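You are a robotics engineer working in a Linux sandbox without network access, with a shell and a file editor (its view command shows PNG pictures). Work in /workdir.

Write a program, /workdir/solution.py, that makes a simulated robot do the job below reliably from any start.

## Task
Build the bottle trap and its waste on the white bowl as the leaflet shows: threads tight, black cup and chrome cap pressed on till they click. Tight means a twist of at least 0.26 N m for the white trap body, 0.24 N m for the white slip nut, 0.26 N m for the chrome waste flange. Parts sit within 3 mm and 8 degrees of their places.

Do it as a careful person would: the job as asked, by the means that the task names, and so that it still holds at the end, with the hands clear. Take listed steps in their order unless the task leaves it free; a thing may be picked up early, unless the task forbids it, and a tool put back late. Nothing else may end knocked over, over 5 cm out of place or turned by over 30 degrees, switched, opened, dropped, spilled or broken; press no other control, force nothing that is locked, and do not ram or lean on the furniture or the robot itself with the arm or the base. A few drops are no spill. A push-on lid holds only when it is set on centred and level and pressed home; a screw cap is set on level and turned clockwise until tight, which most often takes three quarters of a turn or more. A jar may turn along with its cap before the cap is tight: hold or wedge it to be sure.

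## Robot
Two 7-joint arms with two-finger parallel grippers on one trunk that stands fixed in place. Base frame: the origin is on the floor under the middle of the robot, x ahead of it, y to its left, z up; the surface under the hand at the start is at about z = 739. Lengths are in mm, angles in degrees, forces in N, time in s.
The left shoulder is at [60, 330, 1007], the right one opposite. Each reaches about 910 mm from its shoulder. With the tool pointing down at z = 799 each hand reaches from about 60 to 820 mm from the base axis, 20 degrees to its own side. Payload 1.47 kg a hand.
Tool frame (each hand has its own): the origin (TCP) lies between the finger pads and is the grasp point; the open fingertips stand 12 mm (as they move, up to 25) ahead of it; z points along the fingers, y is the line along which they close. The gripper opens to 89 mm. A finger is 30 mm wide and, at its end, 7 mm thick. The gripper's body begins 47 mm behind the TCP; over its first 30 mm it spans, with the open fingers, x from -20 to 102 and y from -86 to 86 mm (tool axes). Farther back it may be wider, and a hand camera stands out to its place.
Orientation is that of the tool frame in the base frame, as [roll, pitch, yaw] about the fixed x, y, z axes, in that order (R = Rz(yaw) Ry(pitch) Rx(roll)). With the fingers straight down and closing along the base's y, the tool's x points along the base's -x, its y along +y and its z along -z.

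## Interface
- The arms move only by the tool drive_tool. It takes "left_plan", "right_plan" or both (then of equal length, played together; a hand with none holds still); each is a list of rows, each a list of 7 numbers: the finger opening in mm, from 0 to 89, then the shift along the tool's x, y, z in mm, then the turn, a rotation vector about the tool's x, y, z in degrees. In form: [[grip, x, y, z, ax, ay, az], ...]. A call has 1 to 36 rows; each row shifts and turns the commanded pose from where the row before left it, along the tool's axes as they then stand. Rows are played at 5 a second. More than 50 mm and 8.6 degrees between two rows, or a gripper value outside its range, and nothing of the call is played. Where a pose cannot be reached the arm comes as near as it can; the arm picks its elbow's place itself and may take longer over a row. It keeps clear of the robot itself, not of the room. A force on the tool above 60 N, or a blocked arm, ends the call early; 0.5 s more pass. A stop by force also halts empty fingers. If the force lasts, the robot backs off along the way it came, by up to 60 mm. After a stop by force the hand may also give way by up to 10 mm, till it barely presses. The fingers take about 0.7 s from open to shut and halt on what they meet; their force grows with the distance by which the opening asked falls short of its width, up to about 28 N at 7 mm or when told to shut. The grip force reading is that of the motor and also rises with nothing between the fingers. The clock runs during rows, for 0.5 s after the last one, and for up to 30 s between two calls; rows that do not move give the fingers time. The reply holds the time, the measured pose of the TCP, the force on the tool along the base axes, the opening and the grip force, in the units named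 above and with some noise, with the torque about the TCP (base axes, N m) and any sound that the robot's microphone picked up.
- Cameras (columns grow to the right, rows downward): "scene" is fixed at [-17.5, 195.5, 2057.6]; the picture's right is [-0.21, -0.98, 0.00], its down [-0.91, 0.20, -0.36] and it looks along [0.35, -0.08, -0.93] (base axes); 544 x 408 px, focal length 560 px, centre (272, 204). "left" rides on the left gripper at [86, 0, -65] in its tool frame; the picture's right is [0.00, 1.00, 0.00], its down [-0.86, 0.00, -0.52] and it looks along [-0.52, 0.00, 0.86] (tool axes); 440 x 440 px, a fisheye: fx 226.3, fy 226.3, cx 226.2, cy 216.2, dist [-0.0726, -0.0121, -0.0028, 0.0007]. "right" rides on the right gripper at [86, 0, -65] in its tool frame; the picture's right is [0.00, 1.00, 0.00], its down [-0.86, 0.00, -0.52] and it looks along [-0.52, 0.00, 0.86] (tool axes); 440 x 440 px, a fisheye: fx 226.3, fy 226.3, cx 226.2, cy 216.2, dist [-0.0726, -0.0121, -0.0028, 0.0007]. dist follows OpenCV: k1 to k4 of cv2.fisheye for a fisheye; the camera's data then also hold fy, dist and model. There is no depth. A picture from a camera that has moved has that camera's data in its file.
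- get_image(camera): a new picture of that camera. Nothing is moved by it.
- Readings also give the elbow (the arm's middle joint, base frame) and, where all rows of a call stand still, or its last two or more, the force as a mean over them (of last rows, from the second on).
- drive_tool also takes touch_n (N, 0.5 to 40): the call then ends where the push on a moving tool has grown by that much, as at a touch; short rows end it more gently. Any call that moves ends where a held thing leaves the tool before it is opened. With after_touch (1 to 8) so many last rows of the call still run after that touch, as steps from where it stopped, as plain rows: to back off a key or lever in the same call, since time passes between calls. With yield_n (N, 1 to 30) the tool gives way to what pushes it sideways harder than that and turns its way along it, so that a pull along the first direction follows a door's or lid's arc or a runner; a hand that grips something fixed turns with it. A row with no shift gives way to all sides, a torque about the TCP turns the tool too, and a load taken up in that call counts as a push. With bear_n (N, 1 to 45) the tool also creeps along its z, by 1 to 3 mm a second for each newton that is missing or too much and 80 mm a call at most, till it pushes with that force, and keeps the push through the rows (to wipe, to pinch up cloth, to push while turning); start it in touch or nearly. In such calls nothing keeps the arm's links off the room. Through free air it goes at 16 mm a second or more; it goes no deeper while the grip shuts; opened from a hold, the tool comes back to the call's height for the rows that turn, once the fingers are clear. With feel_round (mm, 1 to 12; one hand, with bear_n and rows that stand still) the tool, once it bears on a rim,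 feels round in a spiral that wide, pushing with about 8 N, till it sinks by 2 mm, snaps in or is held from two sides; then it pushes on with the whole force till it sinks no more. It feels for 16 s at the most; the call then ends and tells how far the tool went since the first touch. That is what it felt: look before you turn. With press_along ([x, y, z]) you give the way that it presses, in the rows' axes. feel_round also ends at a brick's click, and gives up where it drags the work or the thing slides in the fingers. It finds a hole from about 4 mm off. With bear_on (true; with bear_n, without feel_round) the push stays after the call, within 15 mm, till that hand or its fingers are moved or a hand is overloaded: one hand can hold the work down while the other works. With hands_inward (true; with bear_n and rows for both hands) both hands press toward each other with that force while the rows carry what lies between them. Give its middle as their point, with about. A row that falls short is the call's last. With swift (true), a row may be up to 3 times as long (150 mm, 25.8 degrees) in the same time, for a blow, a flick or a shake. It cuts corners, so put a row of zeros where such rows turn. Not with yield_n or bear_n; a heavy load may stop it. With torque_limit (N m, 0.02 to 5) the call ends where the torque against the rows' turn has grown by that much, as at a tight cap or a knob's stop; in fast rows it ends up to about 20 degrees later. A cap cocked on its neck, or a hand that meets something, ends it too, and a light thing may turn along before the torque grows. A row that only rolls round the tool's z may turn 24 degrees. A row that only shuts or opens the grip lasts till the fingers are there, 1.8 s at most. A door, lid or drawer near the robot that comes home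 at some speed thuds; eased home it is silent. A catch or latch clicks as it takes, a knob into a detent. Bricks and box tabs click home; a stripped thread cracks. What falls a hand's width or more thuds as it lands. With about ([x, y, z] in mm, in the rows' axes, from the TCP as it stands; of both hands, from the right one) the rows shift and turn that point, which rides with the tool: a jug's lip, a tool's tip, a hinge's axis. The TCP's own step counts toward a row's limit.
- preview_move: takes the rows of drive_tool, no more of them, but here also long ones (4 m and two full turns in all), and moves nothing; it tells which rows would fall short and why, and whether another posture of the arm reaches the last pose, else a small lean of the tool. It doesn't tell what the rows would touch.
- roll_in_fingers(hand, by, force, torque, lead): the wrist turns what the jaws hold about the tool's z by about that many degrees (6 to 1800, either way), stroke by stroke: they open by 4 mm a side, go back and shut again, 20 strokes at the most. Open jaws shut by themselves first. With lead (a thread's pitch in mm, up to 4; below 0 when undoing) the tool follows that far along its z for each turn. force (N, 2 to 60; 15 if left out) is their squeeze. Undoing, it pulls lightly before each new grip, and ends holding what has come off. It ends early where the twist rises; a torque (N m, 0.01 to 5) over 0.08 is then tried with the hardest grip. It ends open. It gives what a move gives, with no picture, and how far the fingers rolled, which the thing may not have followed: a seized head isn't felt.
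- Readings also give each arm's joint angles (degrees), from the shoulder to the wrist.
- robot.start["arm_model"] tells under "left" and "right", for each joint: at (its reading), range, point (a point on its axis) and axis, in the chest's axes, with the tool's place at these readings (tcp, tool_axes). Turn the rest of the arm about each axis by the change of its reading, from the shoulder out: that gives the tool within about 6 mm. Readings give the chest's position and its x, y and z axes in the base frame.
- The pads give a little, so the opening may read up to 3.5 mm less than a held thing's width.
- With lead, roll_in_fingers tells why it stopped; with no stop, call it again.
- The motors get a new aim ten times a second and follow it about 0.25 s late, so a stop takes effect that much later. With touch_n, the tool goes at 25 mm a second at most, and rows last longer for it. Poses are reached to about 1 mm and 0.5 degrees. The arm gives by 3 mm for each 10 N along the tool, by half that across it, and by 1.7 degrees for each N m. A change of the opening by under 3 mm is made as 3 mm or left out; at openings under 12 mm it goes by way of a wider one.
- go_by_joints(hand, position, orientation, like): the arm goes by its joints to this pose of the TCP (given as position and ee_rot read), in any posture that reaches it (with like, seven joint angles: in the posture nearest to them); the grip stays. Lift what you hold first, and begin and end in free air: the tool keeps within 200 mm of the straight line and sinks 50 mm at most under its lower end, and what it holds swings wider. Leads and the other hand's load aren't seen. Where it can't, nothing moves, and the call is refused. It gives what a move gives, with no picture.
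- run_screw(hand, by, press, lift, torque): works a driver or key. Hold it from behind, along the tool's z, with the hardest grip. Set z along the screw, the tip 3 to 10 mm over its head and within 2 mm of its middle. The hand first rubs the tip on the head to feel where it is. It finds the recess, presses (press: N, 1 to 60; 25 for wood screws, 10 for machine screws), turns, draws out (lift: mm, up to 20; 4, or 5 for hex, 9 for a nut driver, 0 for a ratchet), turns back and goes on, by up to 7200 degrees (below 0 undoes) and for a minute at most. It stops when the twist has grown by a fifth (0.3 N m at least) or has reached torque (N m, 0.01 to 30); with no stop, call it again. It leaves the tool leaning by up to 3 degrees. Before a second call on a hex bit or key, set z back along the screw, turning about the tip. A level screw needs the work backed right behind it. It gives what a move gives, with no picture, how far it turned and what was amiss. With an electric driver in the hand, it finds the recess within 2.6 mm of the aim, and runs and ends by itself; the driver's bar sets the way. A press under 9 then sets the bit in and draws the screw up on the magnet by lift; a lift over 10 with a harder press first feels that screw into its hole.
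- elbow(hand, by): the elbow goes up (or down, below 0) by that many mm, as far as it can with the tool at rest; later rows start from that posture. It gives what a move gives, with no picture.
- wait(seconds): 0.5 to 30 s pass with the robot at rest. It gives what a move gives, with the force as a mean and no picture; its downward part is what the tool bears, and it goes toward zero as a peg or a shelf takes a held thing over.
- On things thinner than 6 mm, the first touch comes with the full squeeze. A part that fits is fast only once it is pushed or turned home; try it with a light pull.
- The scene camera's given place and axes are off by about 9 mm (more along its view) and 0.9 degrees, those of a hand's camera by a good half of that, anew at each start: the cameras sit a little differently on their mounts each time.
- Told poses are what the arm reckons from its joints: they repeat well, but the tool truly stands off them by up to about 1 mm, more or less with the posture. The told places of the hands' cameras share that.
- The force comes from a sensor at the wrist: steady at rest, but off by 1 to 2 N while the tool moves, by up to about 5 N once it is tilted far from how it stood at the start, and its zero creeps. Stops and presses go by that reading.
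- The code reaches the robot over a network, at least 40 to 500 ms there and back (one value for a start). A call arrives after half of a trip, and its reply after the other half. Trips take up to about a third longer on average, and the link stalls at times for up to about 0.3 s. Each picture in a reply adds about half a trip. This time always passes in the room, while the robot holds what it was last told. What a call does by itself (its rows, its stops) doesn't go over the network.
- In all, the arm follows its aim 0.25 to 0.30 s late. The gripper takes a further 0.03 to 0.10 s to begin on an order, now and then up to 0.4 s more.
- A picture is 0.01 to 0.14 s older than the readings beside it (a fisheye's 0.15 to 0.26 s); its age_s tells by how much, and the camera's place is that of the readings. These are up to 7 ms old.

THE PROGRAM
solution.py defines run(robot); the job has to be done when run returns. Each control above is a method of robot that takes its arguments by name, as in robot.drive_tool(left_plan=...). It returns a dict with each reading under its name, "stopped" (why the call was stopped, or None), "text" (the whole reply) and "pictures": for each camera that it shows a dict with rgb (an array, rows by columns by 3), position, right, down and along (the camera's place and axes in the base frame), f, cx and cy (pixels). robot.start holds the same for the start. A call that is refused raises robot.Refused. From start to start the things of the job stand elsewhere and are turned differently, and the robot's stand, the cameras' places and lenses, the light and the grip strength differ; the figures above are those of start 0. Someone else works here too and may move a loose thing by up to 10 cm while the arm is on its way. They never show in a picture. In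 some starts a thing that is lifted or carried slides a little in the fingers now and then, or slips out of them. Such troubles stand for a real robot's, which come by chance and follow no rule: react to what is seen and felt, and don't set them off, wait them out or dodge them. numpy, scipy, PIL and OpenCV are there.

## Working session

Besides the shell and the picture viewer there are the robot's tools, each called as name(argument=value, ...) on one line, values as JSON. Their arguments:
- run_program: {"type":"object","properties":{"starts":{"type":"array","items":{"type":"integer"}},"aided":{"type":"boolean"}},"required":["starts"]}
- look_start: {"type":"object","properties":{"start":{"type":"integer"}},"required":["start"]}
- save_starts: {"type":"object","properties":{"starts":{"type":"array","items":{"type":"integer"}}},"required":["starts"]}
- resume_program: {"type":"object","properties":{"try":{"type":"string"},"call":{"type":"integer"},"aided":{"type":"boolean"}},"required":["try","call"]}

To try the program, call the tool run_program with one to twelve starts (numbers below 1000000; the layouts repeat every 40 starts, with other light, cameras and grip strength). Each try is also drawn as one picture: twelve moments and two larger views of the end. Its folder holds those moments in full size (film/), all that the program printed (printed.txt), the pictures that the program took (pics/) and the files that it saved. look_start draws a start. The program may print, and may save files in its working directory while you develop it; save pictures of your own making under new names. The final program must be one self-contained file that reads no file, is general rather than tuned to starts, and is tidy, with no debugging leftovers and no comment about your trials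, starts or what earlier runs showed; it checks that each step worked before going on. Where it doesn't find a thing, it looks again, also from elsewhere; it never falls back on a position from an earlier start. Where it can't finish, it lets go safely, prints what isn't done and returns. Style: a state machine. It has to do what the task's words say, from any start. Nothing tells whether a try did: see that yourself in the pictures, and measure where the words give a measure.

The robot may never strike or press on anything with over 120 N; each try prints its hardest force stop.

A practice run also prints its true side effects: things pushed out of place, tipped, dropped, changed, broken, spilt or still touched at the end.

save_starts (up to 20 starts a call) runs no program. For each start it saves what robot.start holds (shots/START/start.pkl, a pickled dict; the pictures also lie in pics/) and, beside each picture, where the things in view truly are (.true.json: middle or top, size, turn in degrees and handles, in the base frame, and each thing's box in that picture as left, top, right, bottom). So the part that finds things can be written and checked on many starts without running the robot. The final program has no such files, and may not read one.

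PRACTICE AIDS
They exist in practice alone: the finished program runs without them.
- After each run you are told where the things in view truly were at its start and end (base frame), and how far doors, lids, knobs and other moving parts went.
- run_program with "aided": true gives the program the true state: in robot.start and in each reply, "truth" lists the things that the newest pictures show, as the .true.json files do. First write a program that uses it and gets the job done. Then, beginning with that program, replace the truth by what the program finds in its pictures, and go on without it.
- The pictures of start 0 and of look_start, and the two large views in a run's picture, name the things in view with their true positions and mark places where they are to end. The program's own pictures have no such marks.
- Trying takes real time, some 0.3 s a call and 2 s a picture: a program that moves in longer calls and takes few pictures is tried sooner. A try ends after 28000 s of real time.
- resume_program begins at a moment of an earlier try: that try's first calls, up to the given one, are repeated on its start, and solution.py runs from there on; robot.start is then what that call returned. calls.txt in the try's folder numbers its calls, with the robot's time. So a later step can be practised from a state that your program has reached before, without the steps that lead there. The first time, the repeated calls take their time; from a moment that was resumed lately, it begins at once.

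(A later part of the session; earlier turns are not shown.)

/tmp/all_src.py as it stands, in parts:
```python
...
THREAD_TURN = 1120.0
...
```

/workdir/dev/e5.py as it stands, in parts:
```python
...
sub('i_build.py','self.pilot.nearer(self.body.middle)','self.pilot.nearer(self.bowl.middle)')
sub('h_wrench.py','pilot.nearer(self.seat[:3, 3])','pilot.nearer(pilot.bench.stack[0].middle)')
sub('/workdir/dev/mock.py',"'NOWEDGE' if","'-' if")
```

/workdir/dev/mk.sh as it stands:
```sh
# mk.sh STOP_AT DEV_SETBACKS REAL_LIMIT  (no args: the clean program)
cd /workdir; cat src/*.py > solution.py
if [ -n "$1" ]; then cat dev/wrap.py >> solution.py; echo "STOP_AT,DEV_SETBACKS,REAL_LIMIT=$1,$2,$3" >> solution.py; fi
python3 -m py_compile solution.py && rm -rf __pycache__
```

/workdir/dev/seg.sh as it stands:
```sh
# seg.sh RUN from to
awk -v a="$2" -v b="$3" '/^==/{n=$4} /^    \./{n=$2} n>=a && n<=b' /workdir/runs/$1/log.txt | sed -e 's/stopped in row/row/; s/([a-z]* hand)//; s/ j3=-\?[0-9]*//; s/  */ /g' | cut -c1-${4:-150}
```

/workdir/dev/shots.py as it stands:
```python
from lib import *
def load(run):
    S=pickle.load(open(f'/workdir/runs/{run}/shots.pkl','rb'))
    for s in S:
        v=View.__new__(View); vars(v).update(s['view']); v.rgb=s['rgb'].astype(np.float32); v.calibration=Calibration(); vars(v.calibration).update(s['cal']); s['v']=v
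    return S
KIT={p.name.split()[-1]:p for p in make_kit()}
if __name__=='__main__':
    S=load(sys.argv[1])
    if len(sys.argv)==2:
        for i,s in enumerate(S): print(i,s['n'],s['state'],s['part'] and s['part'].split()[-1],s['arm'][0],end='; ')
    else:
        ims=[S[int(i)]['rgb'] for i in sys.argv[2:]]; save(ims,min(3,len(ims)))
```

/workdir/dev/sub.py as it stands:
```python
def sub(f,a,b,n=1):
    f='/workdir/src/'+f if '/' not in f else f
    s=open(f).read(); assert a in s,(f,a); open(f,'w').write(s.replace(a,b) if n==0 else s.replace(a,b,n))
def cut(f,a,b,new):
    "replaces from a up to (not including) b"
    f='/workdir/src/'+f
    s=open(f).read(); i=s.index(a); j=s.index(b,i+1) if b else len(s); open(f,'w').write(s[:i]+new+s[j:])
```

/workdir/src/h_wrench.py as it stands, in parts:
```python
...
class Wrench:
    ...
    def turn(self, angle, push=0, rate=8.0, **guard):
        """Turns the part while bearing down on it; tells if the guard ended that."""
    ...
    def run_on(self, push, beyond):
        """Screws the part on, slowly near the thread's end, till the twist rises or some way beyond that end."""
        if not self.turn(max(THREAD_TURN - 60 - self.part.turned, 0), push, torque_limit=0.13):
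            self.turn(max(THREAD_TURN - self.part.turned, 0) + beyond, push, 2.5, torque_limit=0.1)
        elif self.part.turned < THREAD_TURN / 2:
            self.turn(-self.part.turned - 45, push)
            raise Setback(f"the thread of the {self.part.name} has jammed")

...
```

```bash
cd /workdir; sh dev/seg.sh 035_start28 611 700 200 | grep -v "bear<\|set_grip" | sed -e "s/'name.*'centre'//; s/'box.*//" | cut -c1-140
```

```text
 . 612 1040s r reach_in<descend 7 [ 673.1 -38.3 1004.6] F [0.7 0.4 0.7] Tz 0.06 g 69.1 
 twist 0.06 turned 0
 . 615 1044s r turn<run_on 3 [ 671.2 -37.7 1005.2] F [1.9 0.3 4.8] Tz 0.09 g 56.9 
 twist 0.03 turned 24
 T False -106.15913201633802 [-20. -5. 9.]
 . 616 1045s r turn<run_on 3 [ 669.6 -37.1 1005.1] F [ 1.2 -0.4 4.8] Tz 0.08 g 56.9 
 twist 0.02 turned 48
 T False -130.15913201633802 [-13. -1. 8.]
 . 617 1046s r turn<run_on 3 [ 668.3 -35.7 1004.8] F [ 1.8 -0.2 4.5] Tz 0.06 g 56.9 
 twist 0.00 turned 72
 T False -154.15913201633802 [-15. -12. 6.]
{: [673.0, -33.0, 969.0], 'size': [58.0, 58.0, 32.0], 'yaw': 127.0, 'tilt': 0, 'foot_top_z': [952.0, 985.0]} -167.0
 . 619 1048s r turn<run_on 3 [ 667.2 -33.5 1004.8] F [ 2. -0.3 5.1] Tz 0.07 g 56.9 
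 twist 0.01 turned 96
 T False -178.15913201633802 [-7. 20. 7.]
 . 620 1049s r turn<run_on 3 [ 667.7 -31.4 1004.7] F [ 2.3 -1.3 5.5] Tz 0.11 g 56.9 
 twist 0.05 turned 120
 T False -202.15913201633802 [ 6. 13. 11.]
 . 621 1050s r turn<run_on 3 [ 669. -29.2 1004.6] F [ 2.5 -2. 5.5] Tz 0.13 g 56.9 
 twist 0.06 turned 144
 T False -226.15913201633802 [29. 8. 13.]
{: [673.0, -33.0, 968.0], 'size': [58.0, 58.0, 32.0], 'yaw': 55.0, 'tilt': 0, 'foot_top_z': [952.0, 984.0]} -167.0
 . 625 1057s r go_round<turn 18 [ 673.1 -38.6 1004.7] F [0.5 0.4 0.5] Tz 0.04 g 70.0 
 twist -0.02 turned 144
 . 628 1061s r turn<run_on 3 [ 671. -37.8 1004.7] F [1.3 0.2 5. ] Tz 0.11 g 56.9 
 twist 0.07 turned 168
 T False -106.15913201633802 [-3. 8. 11.]
 . 629 1062s r turn<run_on 3 [ 669.1 -37. 1004.5] F [0.6 0.2 6.2] Tz 0.09 g 56.9 
 twist 0.05 turned 192
 T False -130.15913201633802 [-7. 9. 9.]
 . 630 1063s r turn<run_on 3 [ 667.5 -35.4 1004.8] F [0.8 0.5 5.9] Tz 0.06 g 56.9 
 twist 0.02 turned 216
 T False -154.15913201633802 [-6. 5. 6.]
{: [672.0, -33.0, 968.0], 'size': [58.0, 58.0, 32.0], 'yaw': -17.0, 'tilt': 0, 'foot_top_z': [952.0, 984.0]} -168.0
 . 632 1065s r turn<run_on 3 [ 667.1 -33.1 1004.8] F [ 1.6 -0.5 6.2] Tz 0.09 g 56.9 
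 twist 0.05 turned 240
 T False -178.15913201633802 [ 7. 14. 9.]
 . 633 1066s r turn<run_on 3 [ 667.7 -31.3 1004.5] F [ 1.8 -1.1 6.6] Tz 0.10 g 56.9 
 twist 0.06 turned 264
 T False -202.15913201633802 [19. 11. 10.]
 . 634 1067s r turn<run_on 3 [ 668.9 -29.3 1004.5] F [ 2. -1. 6.7] Tz 0.09 g 56.9 
 twist 0.04 turned 288
 T False -226.15913201633802 [25. 5. 9.]
{: [672.0, -33.0, 967.0], 'size': [58.0, 58.0, 32.0], 'yaw': -89.0, 'tilt': 0, 'foot_top_z': [951.0, 983.0]} -168.0
 . 638 1074s r go_round<turn 18 [ 673.1 -38.2 1004. ] F [ 0.6 0.5 -0.4] Tz 0.05 g 69.7 
 twist 0.01 turned 288
 . 641 1078s r turn<run_on 3 [ 671.1 -38.1 1004.5] F [ 2.2 -0.8 6.3] Tz 0.09 g 56.9 
 twist 0.05 turned 312
 T False -106.15913201633802 [-9. 2. 9.]
 . 642 1079s r turn<run_on 3 [ 669.7 -37.1 1004.2] F [ 1.6 -0.5 6.4] Tz 0.07 g 56.9 
 twist 0.02 turned 336
 T False -130.15913201633802 [-10. 9. 7.]
 . 643 1080s r turn<run_on 3 [ 667.7 -35.4 1004.3] F [ 1.7 -0.7 6.2] Tz 0.07 g 56.9 
 twist 0.02 turned 360
 T False -154.15913201633802 [2. 6. 7.]
{: [672.0, -33.0, 967.0], 'size': [58.0, 58.0, 32.0], 'yaw': -160.0, 'tilt': 0, 'foot_top_z': [951.0, 983.0]} -168.0
 . 645 1082s r turn<run_on 3 [ 667.4 -33.2 1004.2] F [ 2.3 -1.1 6.6] Tz 0.06 g 56.9 
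 twist 0.01 turned 384
 T False -178.15913201633802 [ 0. 18. 6.]
 . 646 1083s r turn<run_on 3 [ 667.3 -31.3 1003.9] F [ 2.9 -1.6 6.3] Tz 0.08 g 56.9 
 twist 0.03 turned 408
 T False -202.15913201633802 [13. 11. 8.]
 . 647 1084s r turn<run_on 3 [ 668.9 -29.1 1003.9] F [ 1.1 -1.8 6.9] Tz 0.10 g 56.9 
 twist 0.05 turned 432
 T False -226.15913201633802 [15. -2. 10.]
{: [673.0, -33.0, 966.0], 'size': [58.0, 58.0, 32.0], 'yaw': 127.0, 'tilt': 0, 'foot_top_z': [950.0, 983.0]} -168.0
 . 651 1091s r go_round<turn 18 [ 672.7 -37.6 1004.2] F [ 0.5 0.5 -0.2] Tz 0.05 g 69.7 
 twist -0.00 turned 432
 . 654 1094s r turn<run_on 3 [ 671.2 -37.8 1003. ] F [1.3 1. 5. ] Tz 0.08 g 57.2 
 twist 0.03 turned 456
 T False -106.15913201633802 [-5. 2. 8.]
 . 655 1096s r turn<run_on 3 [ 669.6 -37. 1002.8] F [1.1 0.9 5.2] Tz 0.08 g 57.2 
 twist 0.03 turned 480
 T False -130.15913201633802 [-3. 6. 8.]
 . 658 1100s r go_round<run_on 6 [ 672.4 -38.5 1002.7] F [ 1.4 0.9 -0.4] Tz 0.10 g 70.0 
 . 659 1101s r go_round<run_on 3 [ 671.2 -38.4 1002.4] F [ 0.9 0.6 -0.7] Tz 0.05 g 70.0 
 twist 0.00 turned 480
 . 660 1102s r go_round<run_on 3 [ 670. -37.3 1002.4] F [ 1. 0.6 -0.1] Tz 0.03 g 70.0 
 twist -0.02 turned 480
 . 661 1104s r go_round<run_on 3 [ 668. -34.9 1002.8] F [0.8 0.5 0.2] Tz 0.00 g 70.0 
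 twist -0.05 turned 480
 . 662 1105s r go_round<run_on 3 [ 667.8 -33.8 1002.2] F [ 1.1 -0.4 -0.3] Tz 0.02 g 70.0 
 twist -0.03 turned 480
 . 663 1106s r go_round<run_on 3 [ 667.7 -31.3 1002.5] F [ 0.9 -0.6 -0.6] Tz 0.02 g 70.0 
 twist -0.03 turned 480
 . 664 1107s r go_round<run_on 3 [ 668.8 -29.8 1002.6] F [ 1.1 -1.3 -0.4] Tz 0.02 g 70.0 
 twist -0.03 turned 480
RESULT x built 7 t=1108 real=465 
```

```bash
cd /workdir/dev; cat > /tmp/ed.py <<'EOF'
from sub import *
sub('h_wrench.py','''        if not self.turn(max(THREAD_TURN - 60 - self.part.turned, 0), push, torque_limit=0.13):
            self.turn(max(THREAD_TURN - self.part.turned, 0) + beyond, push, 2.5, torque_limit=0.1)
''','''        drift = 0.006 * self.lean  # of the torque reading, as a leaning hand goes round
        if not self.turn(max(THREAD_TURN - 60 - self.part.turned, 0), push, torque_limit=0.15 + drift):
            self.turn(max(THREAD_TURN - self.part.turned, 0) + beyond, push, 2.5, torque_limit=0.1 + drift / 2)
''')
EOF
PYTHONPATH=. python3 /tmp/ed.py; cd ..; sh dev/mk.sh 9 2 1500; cd dev; python3 rs.py 032_start28:468
```

```text
Traceback (most recent call last):
  File "/workdir/dev/rs.py", line 7, in <module>
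    if os.path.exists(f): s=next(s for s in pickle.load(open(f,'rb')) if s['n']==n and s['state']!='calibrate')
                            ~~~~^^^^^^^^^^^^^^^^^^^^^^^^^^^^^^^^^^^^^^^^^^^^^^^^^^^^^^^^^^^^^^^^^^^^^^^^^^^^^^^
StopIteration
```

resume_program(try="032_start28", call=468, aided=true)

```text
start 28: the program crashed; ended at 819 s after 0 calls; force stops 0; side effects: none; picture: runs/036_start28/film.png
truly, at the start (base frame, mm): green bowl seal middle [577.0, 76.0, 749.0], turned -95.0 degrees; grey inlet pipe middle [683.0, 59.0, 792.0], turned 47.0 degrees; blue cone washer middle [547.0, 265.0, 749.0], turned -56.0 degrees; yellow basin gasket middle [661.0, -335.0, 750.0], turned 42.0 degrees; teal hair catcher middle [603.0, -241.0, 767.0], turned -95.0 degrees; white trap body middle [698.0, 199.0, 769.0], turned -63.0 degrees; white slip nut middle [493.0, -194.0, 755.0], turned -104.0 degrees; black waste cup middle [761.0, 66.0, 768.0], turned -167.0 degrees; chrome waste flange middle [586.0, -146.0, 761.0], turned -116.0 degrees; chrome waste cap middle [550.0, -315.0, 754.0], turned 121.0 degrees; trap parts board middle [628.0, -29.0, 748.0], turned -96.0 degrees; white trap bowl middle [673.0, -34.0, 773.0], turned -96.0 degrees
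truly, at the end (base frame, mm): green bowl seal middle [673.0, -34.0, 799.0], turned -96.0 degrees; grey inlet pipe middle [673.0, -34.0, 890.0], turned 105.0 degrees; blue cone washer middle [673.0, -34.0, 874.0], turned -145.0 degrees; yellow basin gasket middle [661.0, -335.0, 750.0], turned 42.0 degrees; teal hair catcher middle [603.0, -241.0, 767.0], turned -95.0 degrees; white trap body middle [673.0, -20.0, 831.0], turned 90.0 degrees; white slip nut middle [673.0, -34.0, 873.0], turned 173.0 degrees; black waste cup middle [761.0, 66.0, 768.0], turned -167.0 degrees; chrome waste flange middle [586.0, -146.0, 761.0], turned -116.0 degrees; chrome waste cap middle [551.0, -315.0, 754.0], turned 121.0 degrees; white trap bowl middle [673.0, -34.0, 773.0], turned -137.0 degrees; trap parts board middle [628.0, -29.0, 748.0], turned -96.0 degrees; trap leaflet middle [913.0, -123.0, 869.0], turned -95.0 degrees
Traceback (most recent call last):
  File "solution.py", line 2123, in run
    if robot.start['time_s']>0: restore(B,min(RESUME,key=lambda s:abs(s['t']-robot.start['time_s'])),rec)
                                          ~~~^^^^^^^^^^^^^^^^^^^^^^^^^^^^^^^^^^^^^^^^^^^^^^^^^^^^^^^
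ValueError: min() iterable argument is empty
```

```bash
cd /workdir; grep "^==" runs/032_start28/log.txt | grep "cup" | head; grep -c "drift" src/h_wrench.py; n=$(grep "== press cup" runs/032_start28/log.txt | head -1 | awk '{print $4}'); sh dev/mk.sh 9 2 1500; cd dev; python3 rs.py 032_start28:$n; echo $n
```

```text
== locate cup 489 865s real 2061
== grasp cup 497 880s real 2075
== set_on cup 506 893s real 2094
== press cup 517 908s real 2133
== check cup 526 924s real 2170
== choose cup 532 931s real 2181
3
032_start28 press 907.8
517
```

resume_program(try="032_start28", call=517, aided=true)

```text
start 28: the program ran to its end; ended at 1170 s after 157 calls; force stops 0; side effects: none; picture: runs/037_start28/film.png
truly, at the start (base frame, mm): green bowl seal middle [577.0, 76.0, 749.0], turned -95.0 degrees; grey inlet pipe middle [683.0, 59.0, 792.0], turned 47.0 degrees; blue cone washer middle [547.0, 265.0, 749.0], turned -56.0 degrees; yellow basin gasket middle [661.0, -335.0, 750.0], turned 42.0 degrees; teal hair catcher middle [603.0, -241.0, 767.0], turned -95.0 degrees; white trap body middle [698.0, 199.0, 769.0], turned -63.0 degrees; white slip nut middle [493.0, -194.0, 755.0], turned -104.0 degrees; black waste cup middle [761.0, 66.0, 768.0], turned -167.0 degrees; chrome waste flange middle [586.0, -146.0, 761.0], turned -116.0 degrees; chrome waste cap middle [550.0, -315.0, 754.0], turned 121.0 degrees; trap parts board middle [628.0, -29.0, 748.0], turned -96.0 degrees; white trap bowl middle [673.0, -34.0, 773.0], turned -96.0 degrees
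truly, at the end (base frame, mm): grey inlet pipe middle [672.0, -34.0, 890.0], turned -82.0 degrees; yellow basin gasket middle [672.0, -34.0, 967.0], turned 39.0 degrees; teal hair catcher middle [603.0, -241.0, 767.0], turned -95.0 degrees; white trap body middle [671.0, -47.0, 831.0], turned -96.0 degrees; white slip nut middle [672.0, -33.0, 873.0], turned -13.0 degrees; black waste cup middle [672.0, -34.0, 943.0], turned -170.0 degrees; chrome waste flange middle [672.0, -34.0, 963.0], turned 151.0 degrees; chrome waste cap middle [550.0, -315.0, 754.0], turned 121.0 degrees; white trap bowl middle [672.0, -33.0, 773.0], turned 37.0 degrees; trap parts board middle [628.0, -29.0, 748.0], turned -96.0 degrees; trap leaflet middle [913.0, -123.0, 869.0], turned -95.0 degrees
stop at built 8 t=1170 real=1229
```

```bash
cd /workdir; awk '/^==/{p=($2=="press")} p' runs/037_start28/log.txt | sed -e 's/stopped in row/row/; s/([a-z]* hand)//; s/ j3=-\?[0-9]*//; s/  */ /g' | cut -c1-140; grep "twist\|torque grew" runs/037_start28/log.txt | tail -22 | cut -c1-100 | tr '\n' ';'
```

```text
== press cup 517 908s real 0
 . 518 904s l go<park J [ 359.6 440.1 1086.4] F [-0.6 0.6 0.3] Tz -0.02 g 65.5 dq1
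 . 519 905s r set_grip<go 1 [ 359.9 -439.7 1087.4] F [-0.1 -1.1 0.2] Tz 0.00 g 88.7 
 . 520 908s r go<approach J [ 621.3 -57. 1006.2] F [ 0.2 -0.5 0.1] Tz 0.01 g 88.7 dq1
 . 521 909s r go<approach 5 [672.6 -33. 949.4] F [ 0. -1.2 0.1] Tz 0.01 g 88.7 
 . 523 911s r press_home<press 1 [672.9 -34.4 944.7] F [ 0.5 -1.2 0.5] Tz 0.01 g 88.7 
 . 524 915s r press_home<press 14 [673.8 -33.4 919.5] F [ 0. -1.4 0.7] Tz 0.01 g 88.7 row 14 : TOUCH
 . 525 916s r bear<press_home 4 [672.8 -33.7 919.4] F [ 1.8 -0.7 15. ] Tz 0.02 g 88.7 
 . 526 918s r bear<press_home 4 [672.2 -33.7 919.7] F [ 0.2 -1.4 0.6] Tz 0.01 g 88.7 
 . 527 919s r back_out<press_home 3 [671.9 -33.8 949.7] F [-0.1 -1.3 0.2] Tz 0.01 g 88.7 
 pressed cup -0.2 clicks 1
== press gasket 561 964s real 118
 . 562 966s r set_grip<go 1 [ 667.3 -33.5 1029.5] F [ 1.6 1.1 -0.3] Tz -0.12 g 88.7 
 . 563 968s r go<approach J [ 596.4 -70.1 1041.2] F [ 0.1 -1. 0.3] Tz 0.01 g 88.7 dq1
 . 564 971s r go<approach 8 [672.5 -32.7 956. ] F [ 0.2 -1.4 -0.2] Tz 0.01 g 88.7 
 . 566 973s r press_home<press 1 [673.1 -33.8 951.4] F [ 0.6 -1.1 0.2] Tz 0.01 g 88.7 
 . 567 976s r press_home<press 14 [673.1 -33.8 926.2] F [ 0.9 -1. 0.6] Tz 0.01 g 88.7 row 14 : TOUCH
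 . 568 978s r bear<press_home 4 [672.6 -33.9 926.1] F [ 2. -0.9 12.7] Tz 0.01 g 88.7 
 . 569 979s r bear<press_home 3 [672.6 -33.9 926.1] F [ 2. -0.8 21.7] Tz 0.02 g 88.7 
 . 570 981s r bear<press_home 6 [672.3 -33.3 926.5] F [ 0.9 -1.4 1.2] Tz 0.01 g 88.7 
 . 571 982s r back_out<press_home 3 [671.8 -33.2 955.2] F [ 0.3 -1.3 -0.4] Tz 0.01 g 88.7 
 pressed gasket -0.2 clicks 0
   twist 0.04 turned 0;   twist 0.00 turned 144;   twist -0.00 turned 288;   twist 0.03 turned 432;   twist -0.01 turned 576;   twist 0.00 turned 720;   twist -0.01 turned 864;   twist 0.01 turned 1008;    . 657 1149s r turn<run_on 36 [ 667.8  -31.7 1000.9] F [ 1.7 -0.7 -0.3] Tz -0.11 g 56.0  j3=-32 s;   twist -0.34 turned 1124;   twist 0.47 turned 1127;   twist 0.49 turned 1128;
```

```bash
cd /workdir; for r in 12 23 29 21; do tail -1 runs/032_start$r/log.txt | cut -c1-500; done; a=$(grep "== set_on catcher" runs/032_start12/log.txt | head -1 | awk '{print $4}'); sh dev/seg.sh 032_start12 $a $((a+75)) 150 | grep -v "go<"
```

```text
RESULT END built 10 t=1430 real=3433 check(catcher)@683: the teal hair catcher isn't seen at its place | check(catcher)@702: the teal hair catcher isn't seen at its place | grasp(catcher)@716: the fingers have missed the teal hair catcher | check(catcher)@758: the teal hair catcher isn't seen at its place
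RESULT END built 10 t=1238 real=2955 check(catcher)@692: the teal hair catcher isn't seen at its place
RESULT END built 10 t=1270 real=3036 set_on(seal)@136: the green bowl seal isn't seen in the fingers | set_on(seal)@165: the green bowl seal isn't seen in the fingers | set_on(seal)@194: the green bowl seal isn't seen in the fingers
RESULT END built 10 t=1248 real=2860 set_on(cup)@475: the black waste cup isn't seen in the fingers | grasp(gasket)@538: the right hand has met something on its way | set_on(catcher)@683: the teal hair catcher isn't seen in the fingers
== set_on catcher 660 1193s real 3027
 fit see_load catcher 0.83 moved [ 0.2 0.1 -0. ] true [530.0, -26.0, 1021.0] z252 yaw42 t0 err [-0.6 -0.1 -1.2] t0.3 yaw-15
 fit see_load catcher 0.83 moved [ 0.3 0. -0.2] true [530.0, -26.0, 1021.0] z252 yaw42 t0 err [-0.7 -0.2 -1.4] t0.2 yaw-15
 fit see_load catcher 0.82 moved [0.5 0.2 0.2] true [530.0, -26.0, 1021.0] z252 yaw42 t0 err [-0.6 -0.2 -0.9] t0.6 yaw-15
 support 0.75 [ 0.1 0.3 -0. ] true [530.0, -26.0, 966.0] z203 yaw162 t0 err [-0.2 0.5 -0.5] t0.0 yaw-95
 . 666 1202s r set_on<run 3 [ 530.2 -26.4 1041.4] F [-0.3 0.3 -0.4] Tz 0.01 g 8.0 
 . 667 1206s r lower<set_on 17 [ 530.4 -26. 1007.9] F [-0.8 0.7 2.9] Tz 0.01 g 8.0 
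 . 668 1207s r set_grip<let_go 1 [ 530.3 -26.1 1006.7] F [0. 0.2 2. ] Tz 0.01 g 25.6 
 . 669 1209s r back_out<let_go 4 [ 529.8 -26. 1053.1] F [-0.6 0.6 -0.6] Tz 0.00 g 25.6 
== press catcher 669 1209s real 3064
 . 670 1210s r set_grip<go 1 [ 529.9 -26. 1053.3] F [-0.5 0.5 -0.6] Tz 0.00 g 0.0 
 . 673 1213s r press_home<press 1 [ 529.7 -26.5 1044.8] F [-0.7 0.9 -0.6] Tz 0.01 g 0.0 
 . 674 1217s r press_home<press 15 [ 530.3 -26. 1020.9] F [-0.2 0.7 0.1] Tz 0.02 g 0.0 row 15 : TOUCH
 . 675 1218s r bear<press_home 2 [ 529.8 -26.4 1020.7] F [-0.1 0.6 7.9] Tz 0.02 g 0.0 
 . 676 1219s r bear<press_home 2 [ 529.7 -26.5 1021. ] F [-0.4 0.6 0.9] Tz 0.01 g 0.0 
 . 677 1221s r back_out<press_home 3 [ 529.4 -26.3 1049.1] F [-0.4 0.6 -0.5] Tz 0.00 g 0.0 
 pressed catcher -0.1 clicks 0
== check catcher 677 1221s real 3096
 fit find_on_stack catcher 0.30 moved [ 0.2 -0.3 -0.8] true [531.0, -26.0, 975.0] z206 yaw42 t0 err [-0.9 0.4 -1. ] t0.4 yaw-0
CHECK: the teal hair catcher isn't seen at its place
== recover catcher 683 1227s real 3102
== inspect catcher 683 1227s real 3102
 fit find_on_stack catcher 0.73 moved [ 0.3 -0.2 -0.9] true [531.0, -26.0, 975.0] z206 yaw42 t0 err [-1. 0.3 -1.2] t0.1 yaw-0
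 fit find_on_stack catcher 0.60 moved [-0. -0.7 2.5] true [531.0, -26.0, 975.0] z206 yaw42 t0 err [-1.2 -0.2 8.3] t0.1 yaw-0
 fit find_on_stack catcher 0.61 moved [ 0.2 -0.1 2. ] true [531.0, -26.0, 975.0] z206 yaw42 t0 err [-1. 0.3 13.7] t0.2 yaw0
 fit find_on_stack catcher 0.60 moved [ 0.4 -0.3 -2.8] true [531.0, -26.0, 975.0] z206 yaw42 t0 err [-0.9 0.2 14.9] t0.1 yaw-0
 fit find_on_stack catcher 0.48 moved [ 0.8 -0.3 -0.4] true [531.0, -26.0, 975.0] z206 yaw42 t0 err [-0.4 0.4 23.3] t0.5 yaw-0
 fit find_on_stack catcher 0.46 moved [ 2.1 -0.3 -3.3] true [531.0, -26.0, 975.0] z206 yaw42 t0 err [ 0.4 0.3 26.4] t1.4 yaw0
== press catcher 689 1236s real 3110
 . 692 1241s r press_home<press 1 [ 530.3 -26.3 1044.9] F [0.1 0.3 0. ] Tz 0.01 g 0.0 
 . 693 1245s r press_home<press 15 [ 530.4 -26. 1020.7] F [-0.4 0.3 0.3] Tz 0.01 g 0.0 row 15 : TOUCH
 . 694 1246s r bear<press_home 2 [ 529.5 -26. 1020.5] F [-0.1 0.6 7.4] Tz 0.01 g 0.0 
 . 695 1247s r bear<press_home 2 [ 529.5 -26.3 1020.7] F [-0.4 1.1 0.1] Tz 0.00 g 0.0 
 . 696 1248s r back_out<press_home 3 [ 529.7 -26.5 1049.7] F [-0.3 0.6 -0.8] Tz 0.01 g 0.0 
 pressed catcher -0.3 clicks 0
== check catcher 696 1248s real 3146
 fit find_on_stack catcher 0.31 moved [ 0.1 -0.2 -0.7] true [530.0, -26.0, 975.0] z206 yaw42 t0 err [-0.2 0.4 -0.9] t0.3 yaw0
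CHECK: the teal hair catcher isn't seen at its place
== recover catcher 702 1255s real 3153
== inspect catcher 702 1255s real 3153
 fit find_on_stack catcher 0.53 moved [-0.1 -0.3 -0.8] true [530.0, -26.0, 975.0] z206 yaw42 t0 err [-0.3 0.3 -1.1] t0.3 yaw-0
 fit find_on_stack catcher 0.54 moved [ 0.2 -1.2 0.7] true [530.0, -26.0, 975.0] z206 yaw42 t0 err [ 0. -0.7 6.5] t0.2 yaw0
 fit find_on_stack catcher 0.63 moved [0. 0. 2.] true [530.0, -26.0, 975.0] z206 yaw42 t0 err [-0.1 0.5 13.7] t0.2 yaw0
 fit find_on_stack catcher 0.65 moved [ 0.1 -0.1 -2.4] true [530.0, -26.0, 975.0] z206 yaw42 t0 err [-0.1 0.4 15.4] t0.1 yaw-0
 fit find_on_stack catcher 0.55 moved [ 0.1 -0.1 -1.6] true [530.0, -26.0, 975.0] z206 yaw42 t0 err [-0.2 0.4 22.2] t0.2 yaw0
 fit find_on_stack catcher 0.50 moved [ 0. -0.3 -2.3] true [530.0, -26.0, 975.0] z206 yaw42 t0 err [-0.1 0.2 27.4] t0.3 yaw-0
== grasp catcher 708 1264s real 3162
 . 709 1267s r set_grip<go 1 [ 530. -25.9 1053. ] F [-0.2 0.5 -0.1] Tz 0.00 g 40.0 
 . 713 1272s r set_grip<grasp 1 [ 530. -26.6 1073.1] F [-0.2 0.5 -0.7] Tz 0.00 g 26.0 
 . 714 1275s r reach_in<grasp 10 [ 530.4 -26.4 1024.9] F [-0.6 0.3 -0.4] Tz 0.00 g 26.0 
 . 715 1276s r set_grip<grasp 1 [ 530.4 -26.3 1025.1] F [-0.3 0.4 -0.6] Tz 0.01 g 0.0 
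 . 716 1277s r set_grip<grasp 1 [ 530.4 -26.3 1025. ] F [-0.4 0.3 -0.5] Tz 0.00 g 26.0 
GRASP: the fingers have missed the teal hair catcher
== recover catcher 716 1277s real 3174
 . 717 1279s r back_out<recover 4 [ 530.7 -26. 1072.3] F [-0.2 0.3 -0.6] Tz 0.00 g 26.0 
== inspect catcher 717 1279s real 3175
 fit find_on_stack catcher 0.58 moved [-0. -0.4 -1.2] true [530.0, -26.0, 975.0] z206 yaw42 t0 err [-0.4 0.1 -1.5] t0.3 yaw0
 fit find_on_stack catcher 0.62 moved [-0.3 -0.3 1.2] true [530.0, -26.0, 975.0] z206 yaw42 t0 err [-0.3 0.3 6.9] t0.6 yaw-0
 fit find_on_stack catcher 0.61 moved [-0. -0.1 0.8] true [530.0, -26.0, 975.0] z206 yaw42 t0 err [-0.3 0.6 12.5] t0.5 yaw0
 fit find_on_stack catcher 0.60 moved [ 0.1 -0.1 -4.2] true [530.0, -26.0, 975.0] z206 yaw42 t0 err [-0.3 0.4 13.5] t0.3 yaw0
 fit find_on_stack catcher 0.36 moved [ 0.1 -0.5 -1.2] true [530.0, -26.0, 975.0] z206 yaw42 t0 err [-0.3 0.1 22.5] t0.2 yaw0
 fit find_on_stack catcher 0.27 moved [ 0.1 -0.3 -5.4] true [530.0, -26.0, 975.0] z206 yaw42 t0 err [-0.1 0.4 24.4] t0.4 yaw-0
== grasp catcher 723 1287s real 3183
 . 724 1290s r set_grip<go 1 [ 530.1 -26.4 1052.9] F [-0.7 0.3 -0.8] Tz 0.00 g 40.0 
 . 728 1294s r set_grip<grasp 1 [ 530.3 -26.3 1064.4] F [-0.2 0. -0.4] Tz 0.01 g 26.0 
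 . 729 1297s r reach_in<grasp 10 [ 530.2 -26.4 1016. ] F [-0.5 0.2 -0.7] Tz 0.01 g 26.0 
 . 730 1298s r set_grip<grasp 1 [ 530.3 -26.4 1016.4] F [-0.6 0.2 -0.5] Tz 0.01 g 8.0 
 . 731 1300s r back_out<grasp 4 [ 530.3 -26.3 1063.9] F [-0.4 0.5 -0.5] Tz 0.00 g 8.0 
 fit see_load catcher 0.58 moved [-0. 0. -0.] true [530.0, -26.0, 1023.0] z254 yaw42 t0 err [-0.5 0.1 6.9] t0.6 yaw-0
 fit see_load catcher 0.81 moved [ 0.9 -0.2 -5.9] true [530.0, -26.0, 1023.0] z254 yaw42 t0 err [ 0.5 -0.2 1. ] t0.7 yaw-0
 fit see_load catcher 0.81 moved [ 0.9 -0.2 -5.9] true [530.0, -26.0, 1023.0] z254 yaw42 t0 err [ 0.5 -0.1 1. ] t0.7 yaw-0
 load right lean 0 State.SET_ON
== set_on catcher 733 1301s real 3201
 fit see_load catcher 0.77 moved [ 0.4 0.1 -0.1] true [530.0, -26.0, 1012.0] z243 yaw86 t1 err [0.3 1.2 1.3] t0.2 yaw45
 fit see_load catcher 0.77 moved [-0.2 -0.2 -1.4] true [530.0, -26.0, 1012.0] z243 yaw86 t1 err [-0.1 0.9 -0.1] t0.5 yaw45
 fit see_load catcher 0.78 moved [-0.2 -0.2 -1.4] true [530.0, -26.0, 1012.0] z243 yaw86 t1 err [-0.1 0.9 -0.1] t0.5 yaw45
 support 0.82 [ 0.2 0.2 -0.1] true [530.0, -26.0, 966.0] z203 yaw162 t0 err [-0. 0.7 -0.5] t0.0 yaw-95
```

```bash
cd /workdir; cat src/d_fit.py; sed -n 1,130p src/e_search.py
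```

```text
# --------------------------------------------------------- fitting outlines

def in_sight(view, points, hiders):
    """Which points a view shows, past some hiders: pairs of a shape and its pose."""
    seen = view.sees(points)
    for shape, where in hiders:
        seen[seen] = ~shape.hides(apply(inverse(where), points[seen]), apply(inverse(where), view.eye))
    return seen


class EdgeMatch:
    """The edges of one shape in one view, with the picture's steps across each."""

    STEP = 0.5

    def __init__(self, view, shape, in_camera, reach, hiders=(), spacing=2.0):
        self.view = view
        world = view.camera @ in_camera
        eye = inverse(in_camera)[:3, 3]
        spacing *= max(1, norm(eye - shape.middle) / 200)
        points, across, outline = shape.edges(eye, spacing)
        seen = in_sight(view, apply(world, points), hiders) & view.sees(apply(world, points + 1.2 * across))
        self.points, self.outline = points[seen], outline[seen]
        self.count = len(self.points)
        if not self.count:
            return
        self.pixels = view.pixels(apply(in_camera, self.points))
        along = np.cross(across[seen], unit(eye - self.points))
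        tangent = unit(view.pixels(apply(in_camera, self.points + 0.1 * along)) - self.pixels)
        self.normals = tangent[:, ::-1] * [1, -1]
        self.offsets = np.arange(-reach, reach + self.STEP / 2, self.STEP)
        spots = np.arange(-reach - 2, reach + 2 + self.STEP / 2, self.STEP)
        line = self.pixels[:, None] + spots[:, None] * self.normals[:, None]
        colours = sum(view.sample(line + slide * tangent[:, None], interpolation=cv2.INTER_CUBIC)
                      for slide in (-1, 0, 1)) / 3
        slope = norm(colours[:, 2:] - colours[:, :-2])
        level = np.sqrt(norm(colours[:, 4:-4]) / 200 + 0.1)
        before, here, after = slope[:, 2:-4], slope[:, 3:-3], slope[:, 4:-2]
        peak = (here >= before) & (here > after)
        self.places = self.offsets + peak * self.STEP * (after - before) / (4 * here - 2 * (before + after) + 1e-6)
        strength = np.maximum(here / level - 2.5, 0) * peak
        self.strength = strength / (strength + 20)

    def moved(self, in_camera):
        """How far each point has moved across its edge in the picture."""
        return np.sum((self.view.pixels(apply(in_camera, self.points)) - self.pixels) * self.normals, axis=1)

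    def pull(self, in_camera, blur):
        """For each point, the way to the likeliest step near it, and a weight."""
        way = self.places - self.moved(in_camera)[:, None]
        likelihood = self.strength ** 2 * np.exp(-0.5 * (way / blur) ** 2)
        total = likelihood.sum(axis=1) + 1e-9
        weight = total / (total + 0.08) * np.where(self.outline, 1, 0.4)
        return (likelihood * way).sum(axis=1) / total, weight

    def support(self, in_camera):
        """For each point, how clearly the picture has an edge right there."""
        way = self.places - self.moved(in_camera)[:, None]
        return (np.minimum(3 * self.strength, 1) * np.exp(-0.5 * way ** 2)).max(axis=1)


def fit_edges(pairs, layout, spread, reach, hiders=(), spacing=2.0):
    """Finds the unknowns for which shapes best cover the edges in their views.

    pairs holds (view, shape); layout(x) gives each shape's pose in its camera.
    The unknowns x are expected within spread of zero, the edges within reach
    pixels. Returns x and the share of the edges that the pictures bear out.
    """
    spread = np.maximum(spread, 1e-3)
    x = np.zeros(len(spread))
    blurs = [max(reach / 2, 1.0)]
    while blurs[-1] > 1:
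        blurs.append(max(blurs[-1] / 2, 1.0))
    for blur in blurs + [0.7]:
        matches = [EdgeMatch(view, shape, where, round(2 * blur + 1.5), hiders, spacing)
                   for (view, shape), where in zip(pairs, layout(x))]
        if sum(match.count for match in matches) < 12:
            return x, 0.0

        def each(method, values, *more):
            return [method(match, where, *more) for match, where in zip(matches, layout(values)) if match.count]

        slopes = np.column_stack([np.concatenate(each(EdgeMatch.moved, x + 0.02 * step)) / 0.02
                                  for step in np.eye(len(x))])
        prior = (max(blur, 3) / spread) ** 2
        for _ in range(5):
            way, weight = (np.concatenate(column) for column in zip(*each(EdgeMatch.pull, x, blur)))
            weighted = slopes.T * weight
            x = x + np.linalg.solve(weighted @ slopes + np.diag(prior), weighted @ way - prior * x)
    support = np.concatenate(each(EdgeMatch.support, x))
    weight = np.concatenate([np.where(match.outline, 1, 0.4) for match in matches if match.count])
    return x, float(support @ weight / weight.sum())


def fit_pose(shape, views, guess, spread, reach, hiders=(), axes=np.eye(3), spacing=2.0):
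    """Refines a shape's pose; spread is the doubt along and about the given axes."""
    middle = apply(guess, shape.middle)
    to_cameras = [inverse(view.camera) for view in views]

    def placed(x):
        return shifted(turned(guess, turn(axes @ x[3:]), middle), axes @ x[:3])

    x, score = fit_edges([(view, shape) for view in views], lambda x: to_cameras @ placed(x),
                         spread, reach, hiders, spacing)
    return placed(x), score


# ---------------------------------------------------------- finding things

POSSIBLE, LIKELY, CERTAIN = 0.35, 0.48, 0.68


class EdgeMap:
    """Where views from above agree on an edge, layer by layer; its direction is kept as a doubled angle."""

    CELL = np.array([2.0, 2.0, 3.0])
    MARGIN, SIZE, FOCAL = 32, 440, 180.0

    def __init__(self, views, low, high):
        self.corner = np.array(low, float)
        first = self.corner - self.MARGIN * self.CELL * [1, 1, 0]
        columns, rows, layers = (np.subtract(high, low) / self.CELL).astype(int) + np.array([2, 2, 0]) * self.MARGIN + 1
        sums = np.zeros((layers, rows, columns, 3), np.float32)
        for view in views:
            edges, way = self._straight_down(view), first - view.eye
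            for layer in range(layers):
                scale = self.FOCAL / max(-way[2] - layer * self.CELL[2], 1)
                matrix = np.column_stack([np.diag(scale * self.CELL[:2]), scale * way[:2] + (self.SIZE - 1) / 2])
                sums[layer] += cv2.warpAffine(edges, matrix, (columns, rows), flags=cv2.WARP_INVERSE_MAP | cv2.INTER_LINEAR)
        self.edges = np.moveaxis(sums[..., :2] / (sums[..., 2:] + 0.03), -1, 1).copy()

    def _straight_down(self, view):
        """A view's weighted edges and the weights, as if it looked straight down; long lines are left out."""
        slopes = (np.arange(self.SIZE) - (self.SIZE - 1) / 2) / self.FOCAL
        rays = np.dstack([*np.meshgrid(slopes, slopes), -np.ones((self.SIZE, self.SIZE))])
        points = view.eye + 200 * rays
        image = np.sqrt(view.sample(view.project(points)) / view.calibration.white + 0.02)
        slope = cv2.Sobel(image, -1, 1, 0) + 1j * cv2.Sobel(image, -1, 0, 1)
        doubled = np.sum(slope ** 2, axis=2)
        doubled /= np.abs(doubled) + 0.1
        lines = cv2.HoughLinesP(np.uint8(np.abs(doubled) > 0.5), 1, 0.01, 90, minLineLength=110, maxLineGap=1)
        seen = cv2.resize(view.sees(points[2::4, 2::4]).astype(float), None, fx=4, fy=4) > 0.99
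        weight = seen / norm(rays) ** 6
        doubled *= cv2.polylines(weight.copy(), [] if lines is None else lines.reshape(-1, 2, 2), False, 0, 4)
        layers = np.dstack([doubled.real, doubled.imag, weight])
        return cv2.GaussianBlur(layers.astype(np.float32), None, 0.7)

    def match(self, points, across):
        """For each cell, how well an outline whose points are given from there fits."""
        layers, _, rows, columns = self.edges.shape
        total = np.zeros((rows - 2 * self.MARGIN, columns - 2 * self.MARGIN), np.float32)
        cells = np.round((points - Z * self.corner[2]) / self.CELL).astype(int) + [self.MARGIN, self.MARGIN, 0]
        cells = np.clip(cells, 0, [2 * self.MARGIN, 2 * self.MARGIN, layers - 1])
        for (column, row, layer), (x, y, _) in zip(cells, across):
            window = self.edges[layer, :, row:row + total.shape[0], column:column + total.shape[1]]
            total += cv2.addWeighted(window[0], x * x - y * y, window[1], 2 * x * y, 0)
        return total / len(points)

    def candidates(self, shape, tilt, floors, count=8):
        """The best fitting poses of a shape that lies at some tilt on one of some floors."""
        resting = shape.resting(tilt)
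        points, across, _ = shape.edges(shape.middle + 400 * resting[2, :3], 5.0)
        points, across = (column[::len(points) // 70 + 1] for column in (points, across))
        sway = shape.extent * abs(np.sin(np.radians(tilt))) if shape.is_round else shape.extent
        yaws = np.linspace(0, 360, int(sway) + 1, endpoint=False)
        poses = [pose(Z * floor, turn(Z * yaw)) @ resting for yaw in yaws for floor in floors]
        scores = np.array([self.match(apply(where, points), across @ where[:3, :3].T) for where in poses])
        best = scores.max(axis=0)
        peaks = np.argwhere(best >= cv2.dilate(best, np.ones((21, 21))))
        peaks = sorted(peaks, key=lambda peak: -best[tuple(peak)])[:count]
        return [(best[row, column], shifted(poses[scores[:, row, column].argmax()],
                                            (self.corner + self.CELL * [column, row, 0]) * [1, 1, 0]))
                for row, column in peaks]


def seen_points(shape, where, view, hiders=()):
    points = apply(where, shape.face(apply(inverse(where), view.eye)))
    return points[in_sight(view, points, hiders)]


def likeness(part, where, views, hiders=()):
    """How well the colours at a pose are those of a part, from 0 to 1; close to the hand it may be in its shade."""
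    tints = [view.tints(points) for view in views if len(points := seen_points(part.shape, where, view, hiders))]
    if not tints:
        return 0.0
    off = np.median(np.concatenate(tints), axis=0) - part.tint
    shade = np.interp(norm(views[0].told_tool[:3, 3] - apply(where, part.shape.middle)), [60, 110], [2.2, 1.0])
    return 1 / (1 + (norm(off[:2]) / (0.28 + 0.35 * norm(np.array(part.tint[:2])))) ** 4 + (off[2] / shade) ** 4)


def rated_fit(part, views, guess, spread, reach=5, hiders=(), **options):
    """How sure it is that a part lies near a guess, and its pose there."""
    where, score = fit_pose(part.shape, views, guess, spread, reach, hiders, **options)
    return score * likeness(part, where, views, hiders), where


def refine(part, views, guess, level):
    """Like rated_fit, for a loose part: it lies flat on the board or the table unless the views say otherwise."""
    views = nearest(views, guess[:3, 3], 4)
    if max(view.sees(apply(guess, part.shape.skin)).mean() for view in views) < 0.7:
        return 0.0, guess
    score, where = rated_fit(part, views, guess, (4, 4, 4, 10, 10, 10), spacing=3.0)
    if score > POSSIBLE and apart(where, guess)[1] > 3:
        score, where = rated_fit(part, views, where, (4, 4, 4, 10, 10, 10), spacing=3.0)
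    if tilt_of(where) < 25:
        foot = apply(where, part.shape.middle) - part.shape.middle
        foot[2] = min((level, level - BOARD_THICKNESS), key=lambda floor: abs(floor - foot[2]))
        flat_score, flat = rated_fit(part, views, pose(foot, upright(where)), (2, 2, 0, 0, 0, 5), 3, spacing=3.0)
        if flat_score > 0.9 * score:
            return max(score, flat_score), flat
    return score, where


def sightings(part, edge_map, views, level, taken):
    """Where a part may lie: pairs of how sure that is and the pose."""
    for tilt in part.tilts:
        guesses = [(score * likeness(part, where, nearest(views, where[:3, 3], 2)), where)
                   for score, where in edge_map.candidates(part.shape, tilt, (level, level - BOARD_THICKNESS))
                   if site_of(part, where, taken) is None]
        for _, guess in sorted(guesses, key=first, reverse=True)[:3 if tilt == part.tilts[0] else 2]:
            score, where = refine(part, views, guess, level)
            yield score * (1.0 if abs(tilt_of(where) - part.tilts[0]) < 30 else 0.9), where


def site_of(part, where, sites):
    """The number of the site at which a part's middle lies, or None."""
    return next(iter(np.flatnonzero(norm((sites - apply(where, part.shape.middle))[:, :2]) < 33)), None)


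def find_parts(parts, views, centre, reach, taken):
    """Poses of the parts that are seen round a point at the board's level, off the sites that are taken."""
    edge_map = EdgeMap(views, centre - [*reach, BOARD_THICKNESS], centre + [*reach, TALLEST])
    options = [(score, row, where) for row, part in enumerate(parts)
               for score, where in sightings(part, edge_map, views, centre[2], taken) if score > LIKELY]
    sites, poses = list(taken), {}
    scores = np.zeros((len(parts), len(taken) + len(options)))
    for score, row, where in sorted(options, key=first, reverse=True):
```

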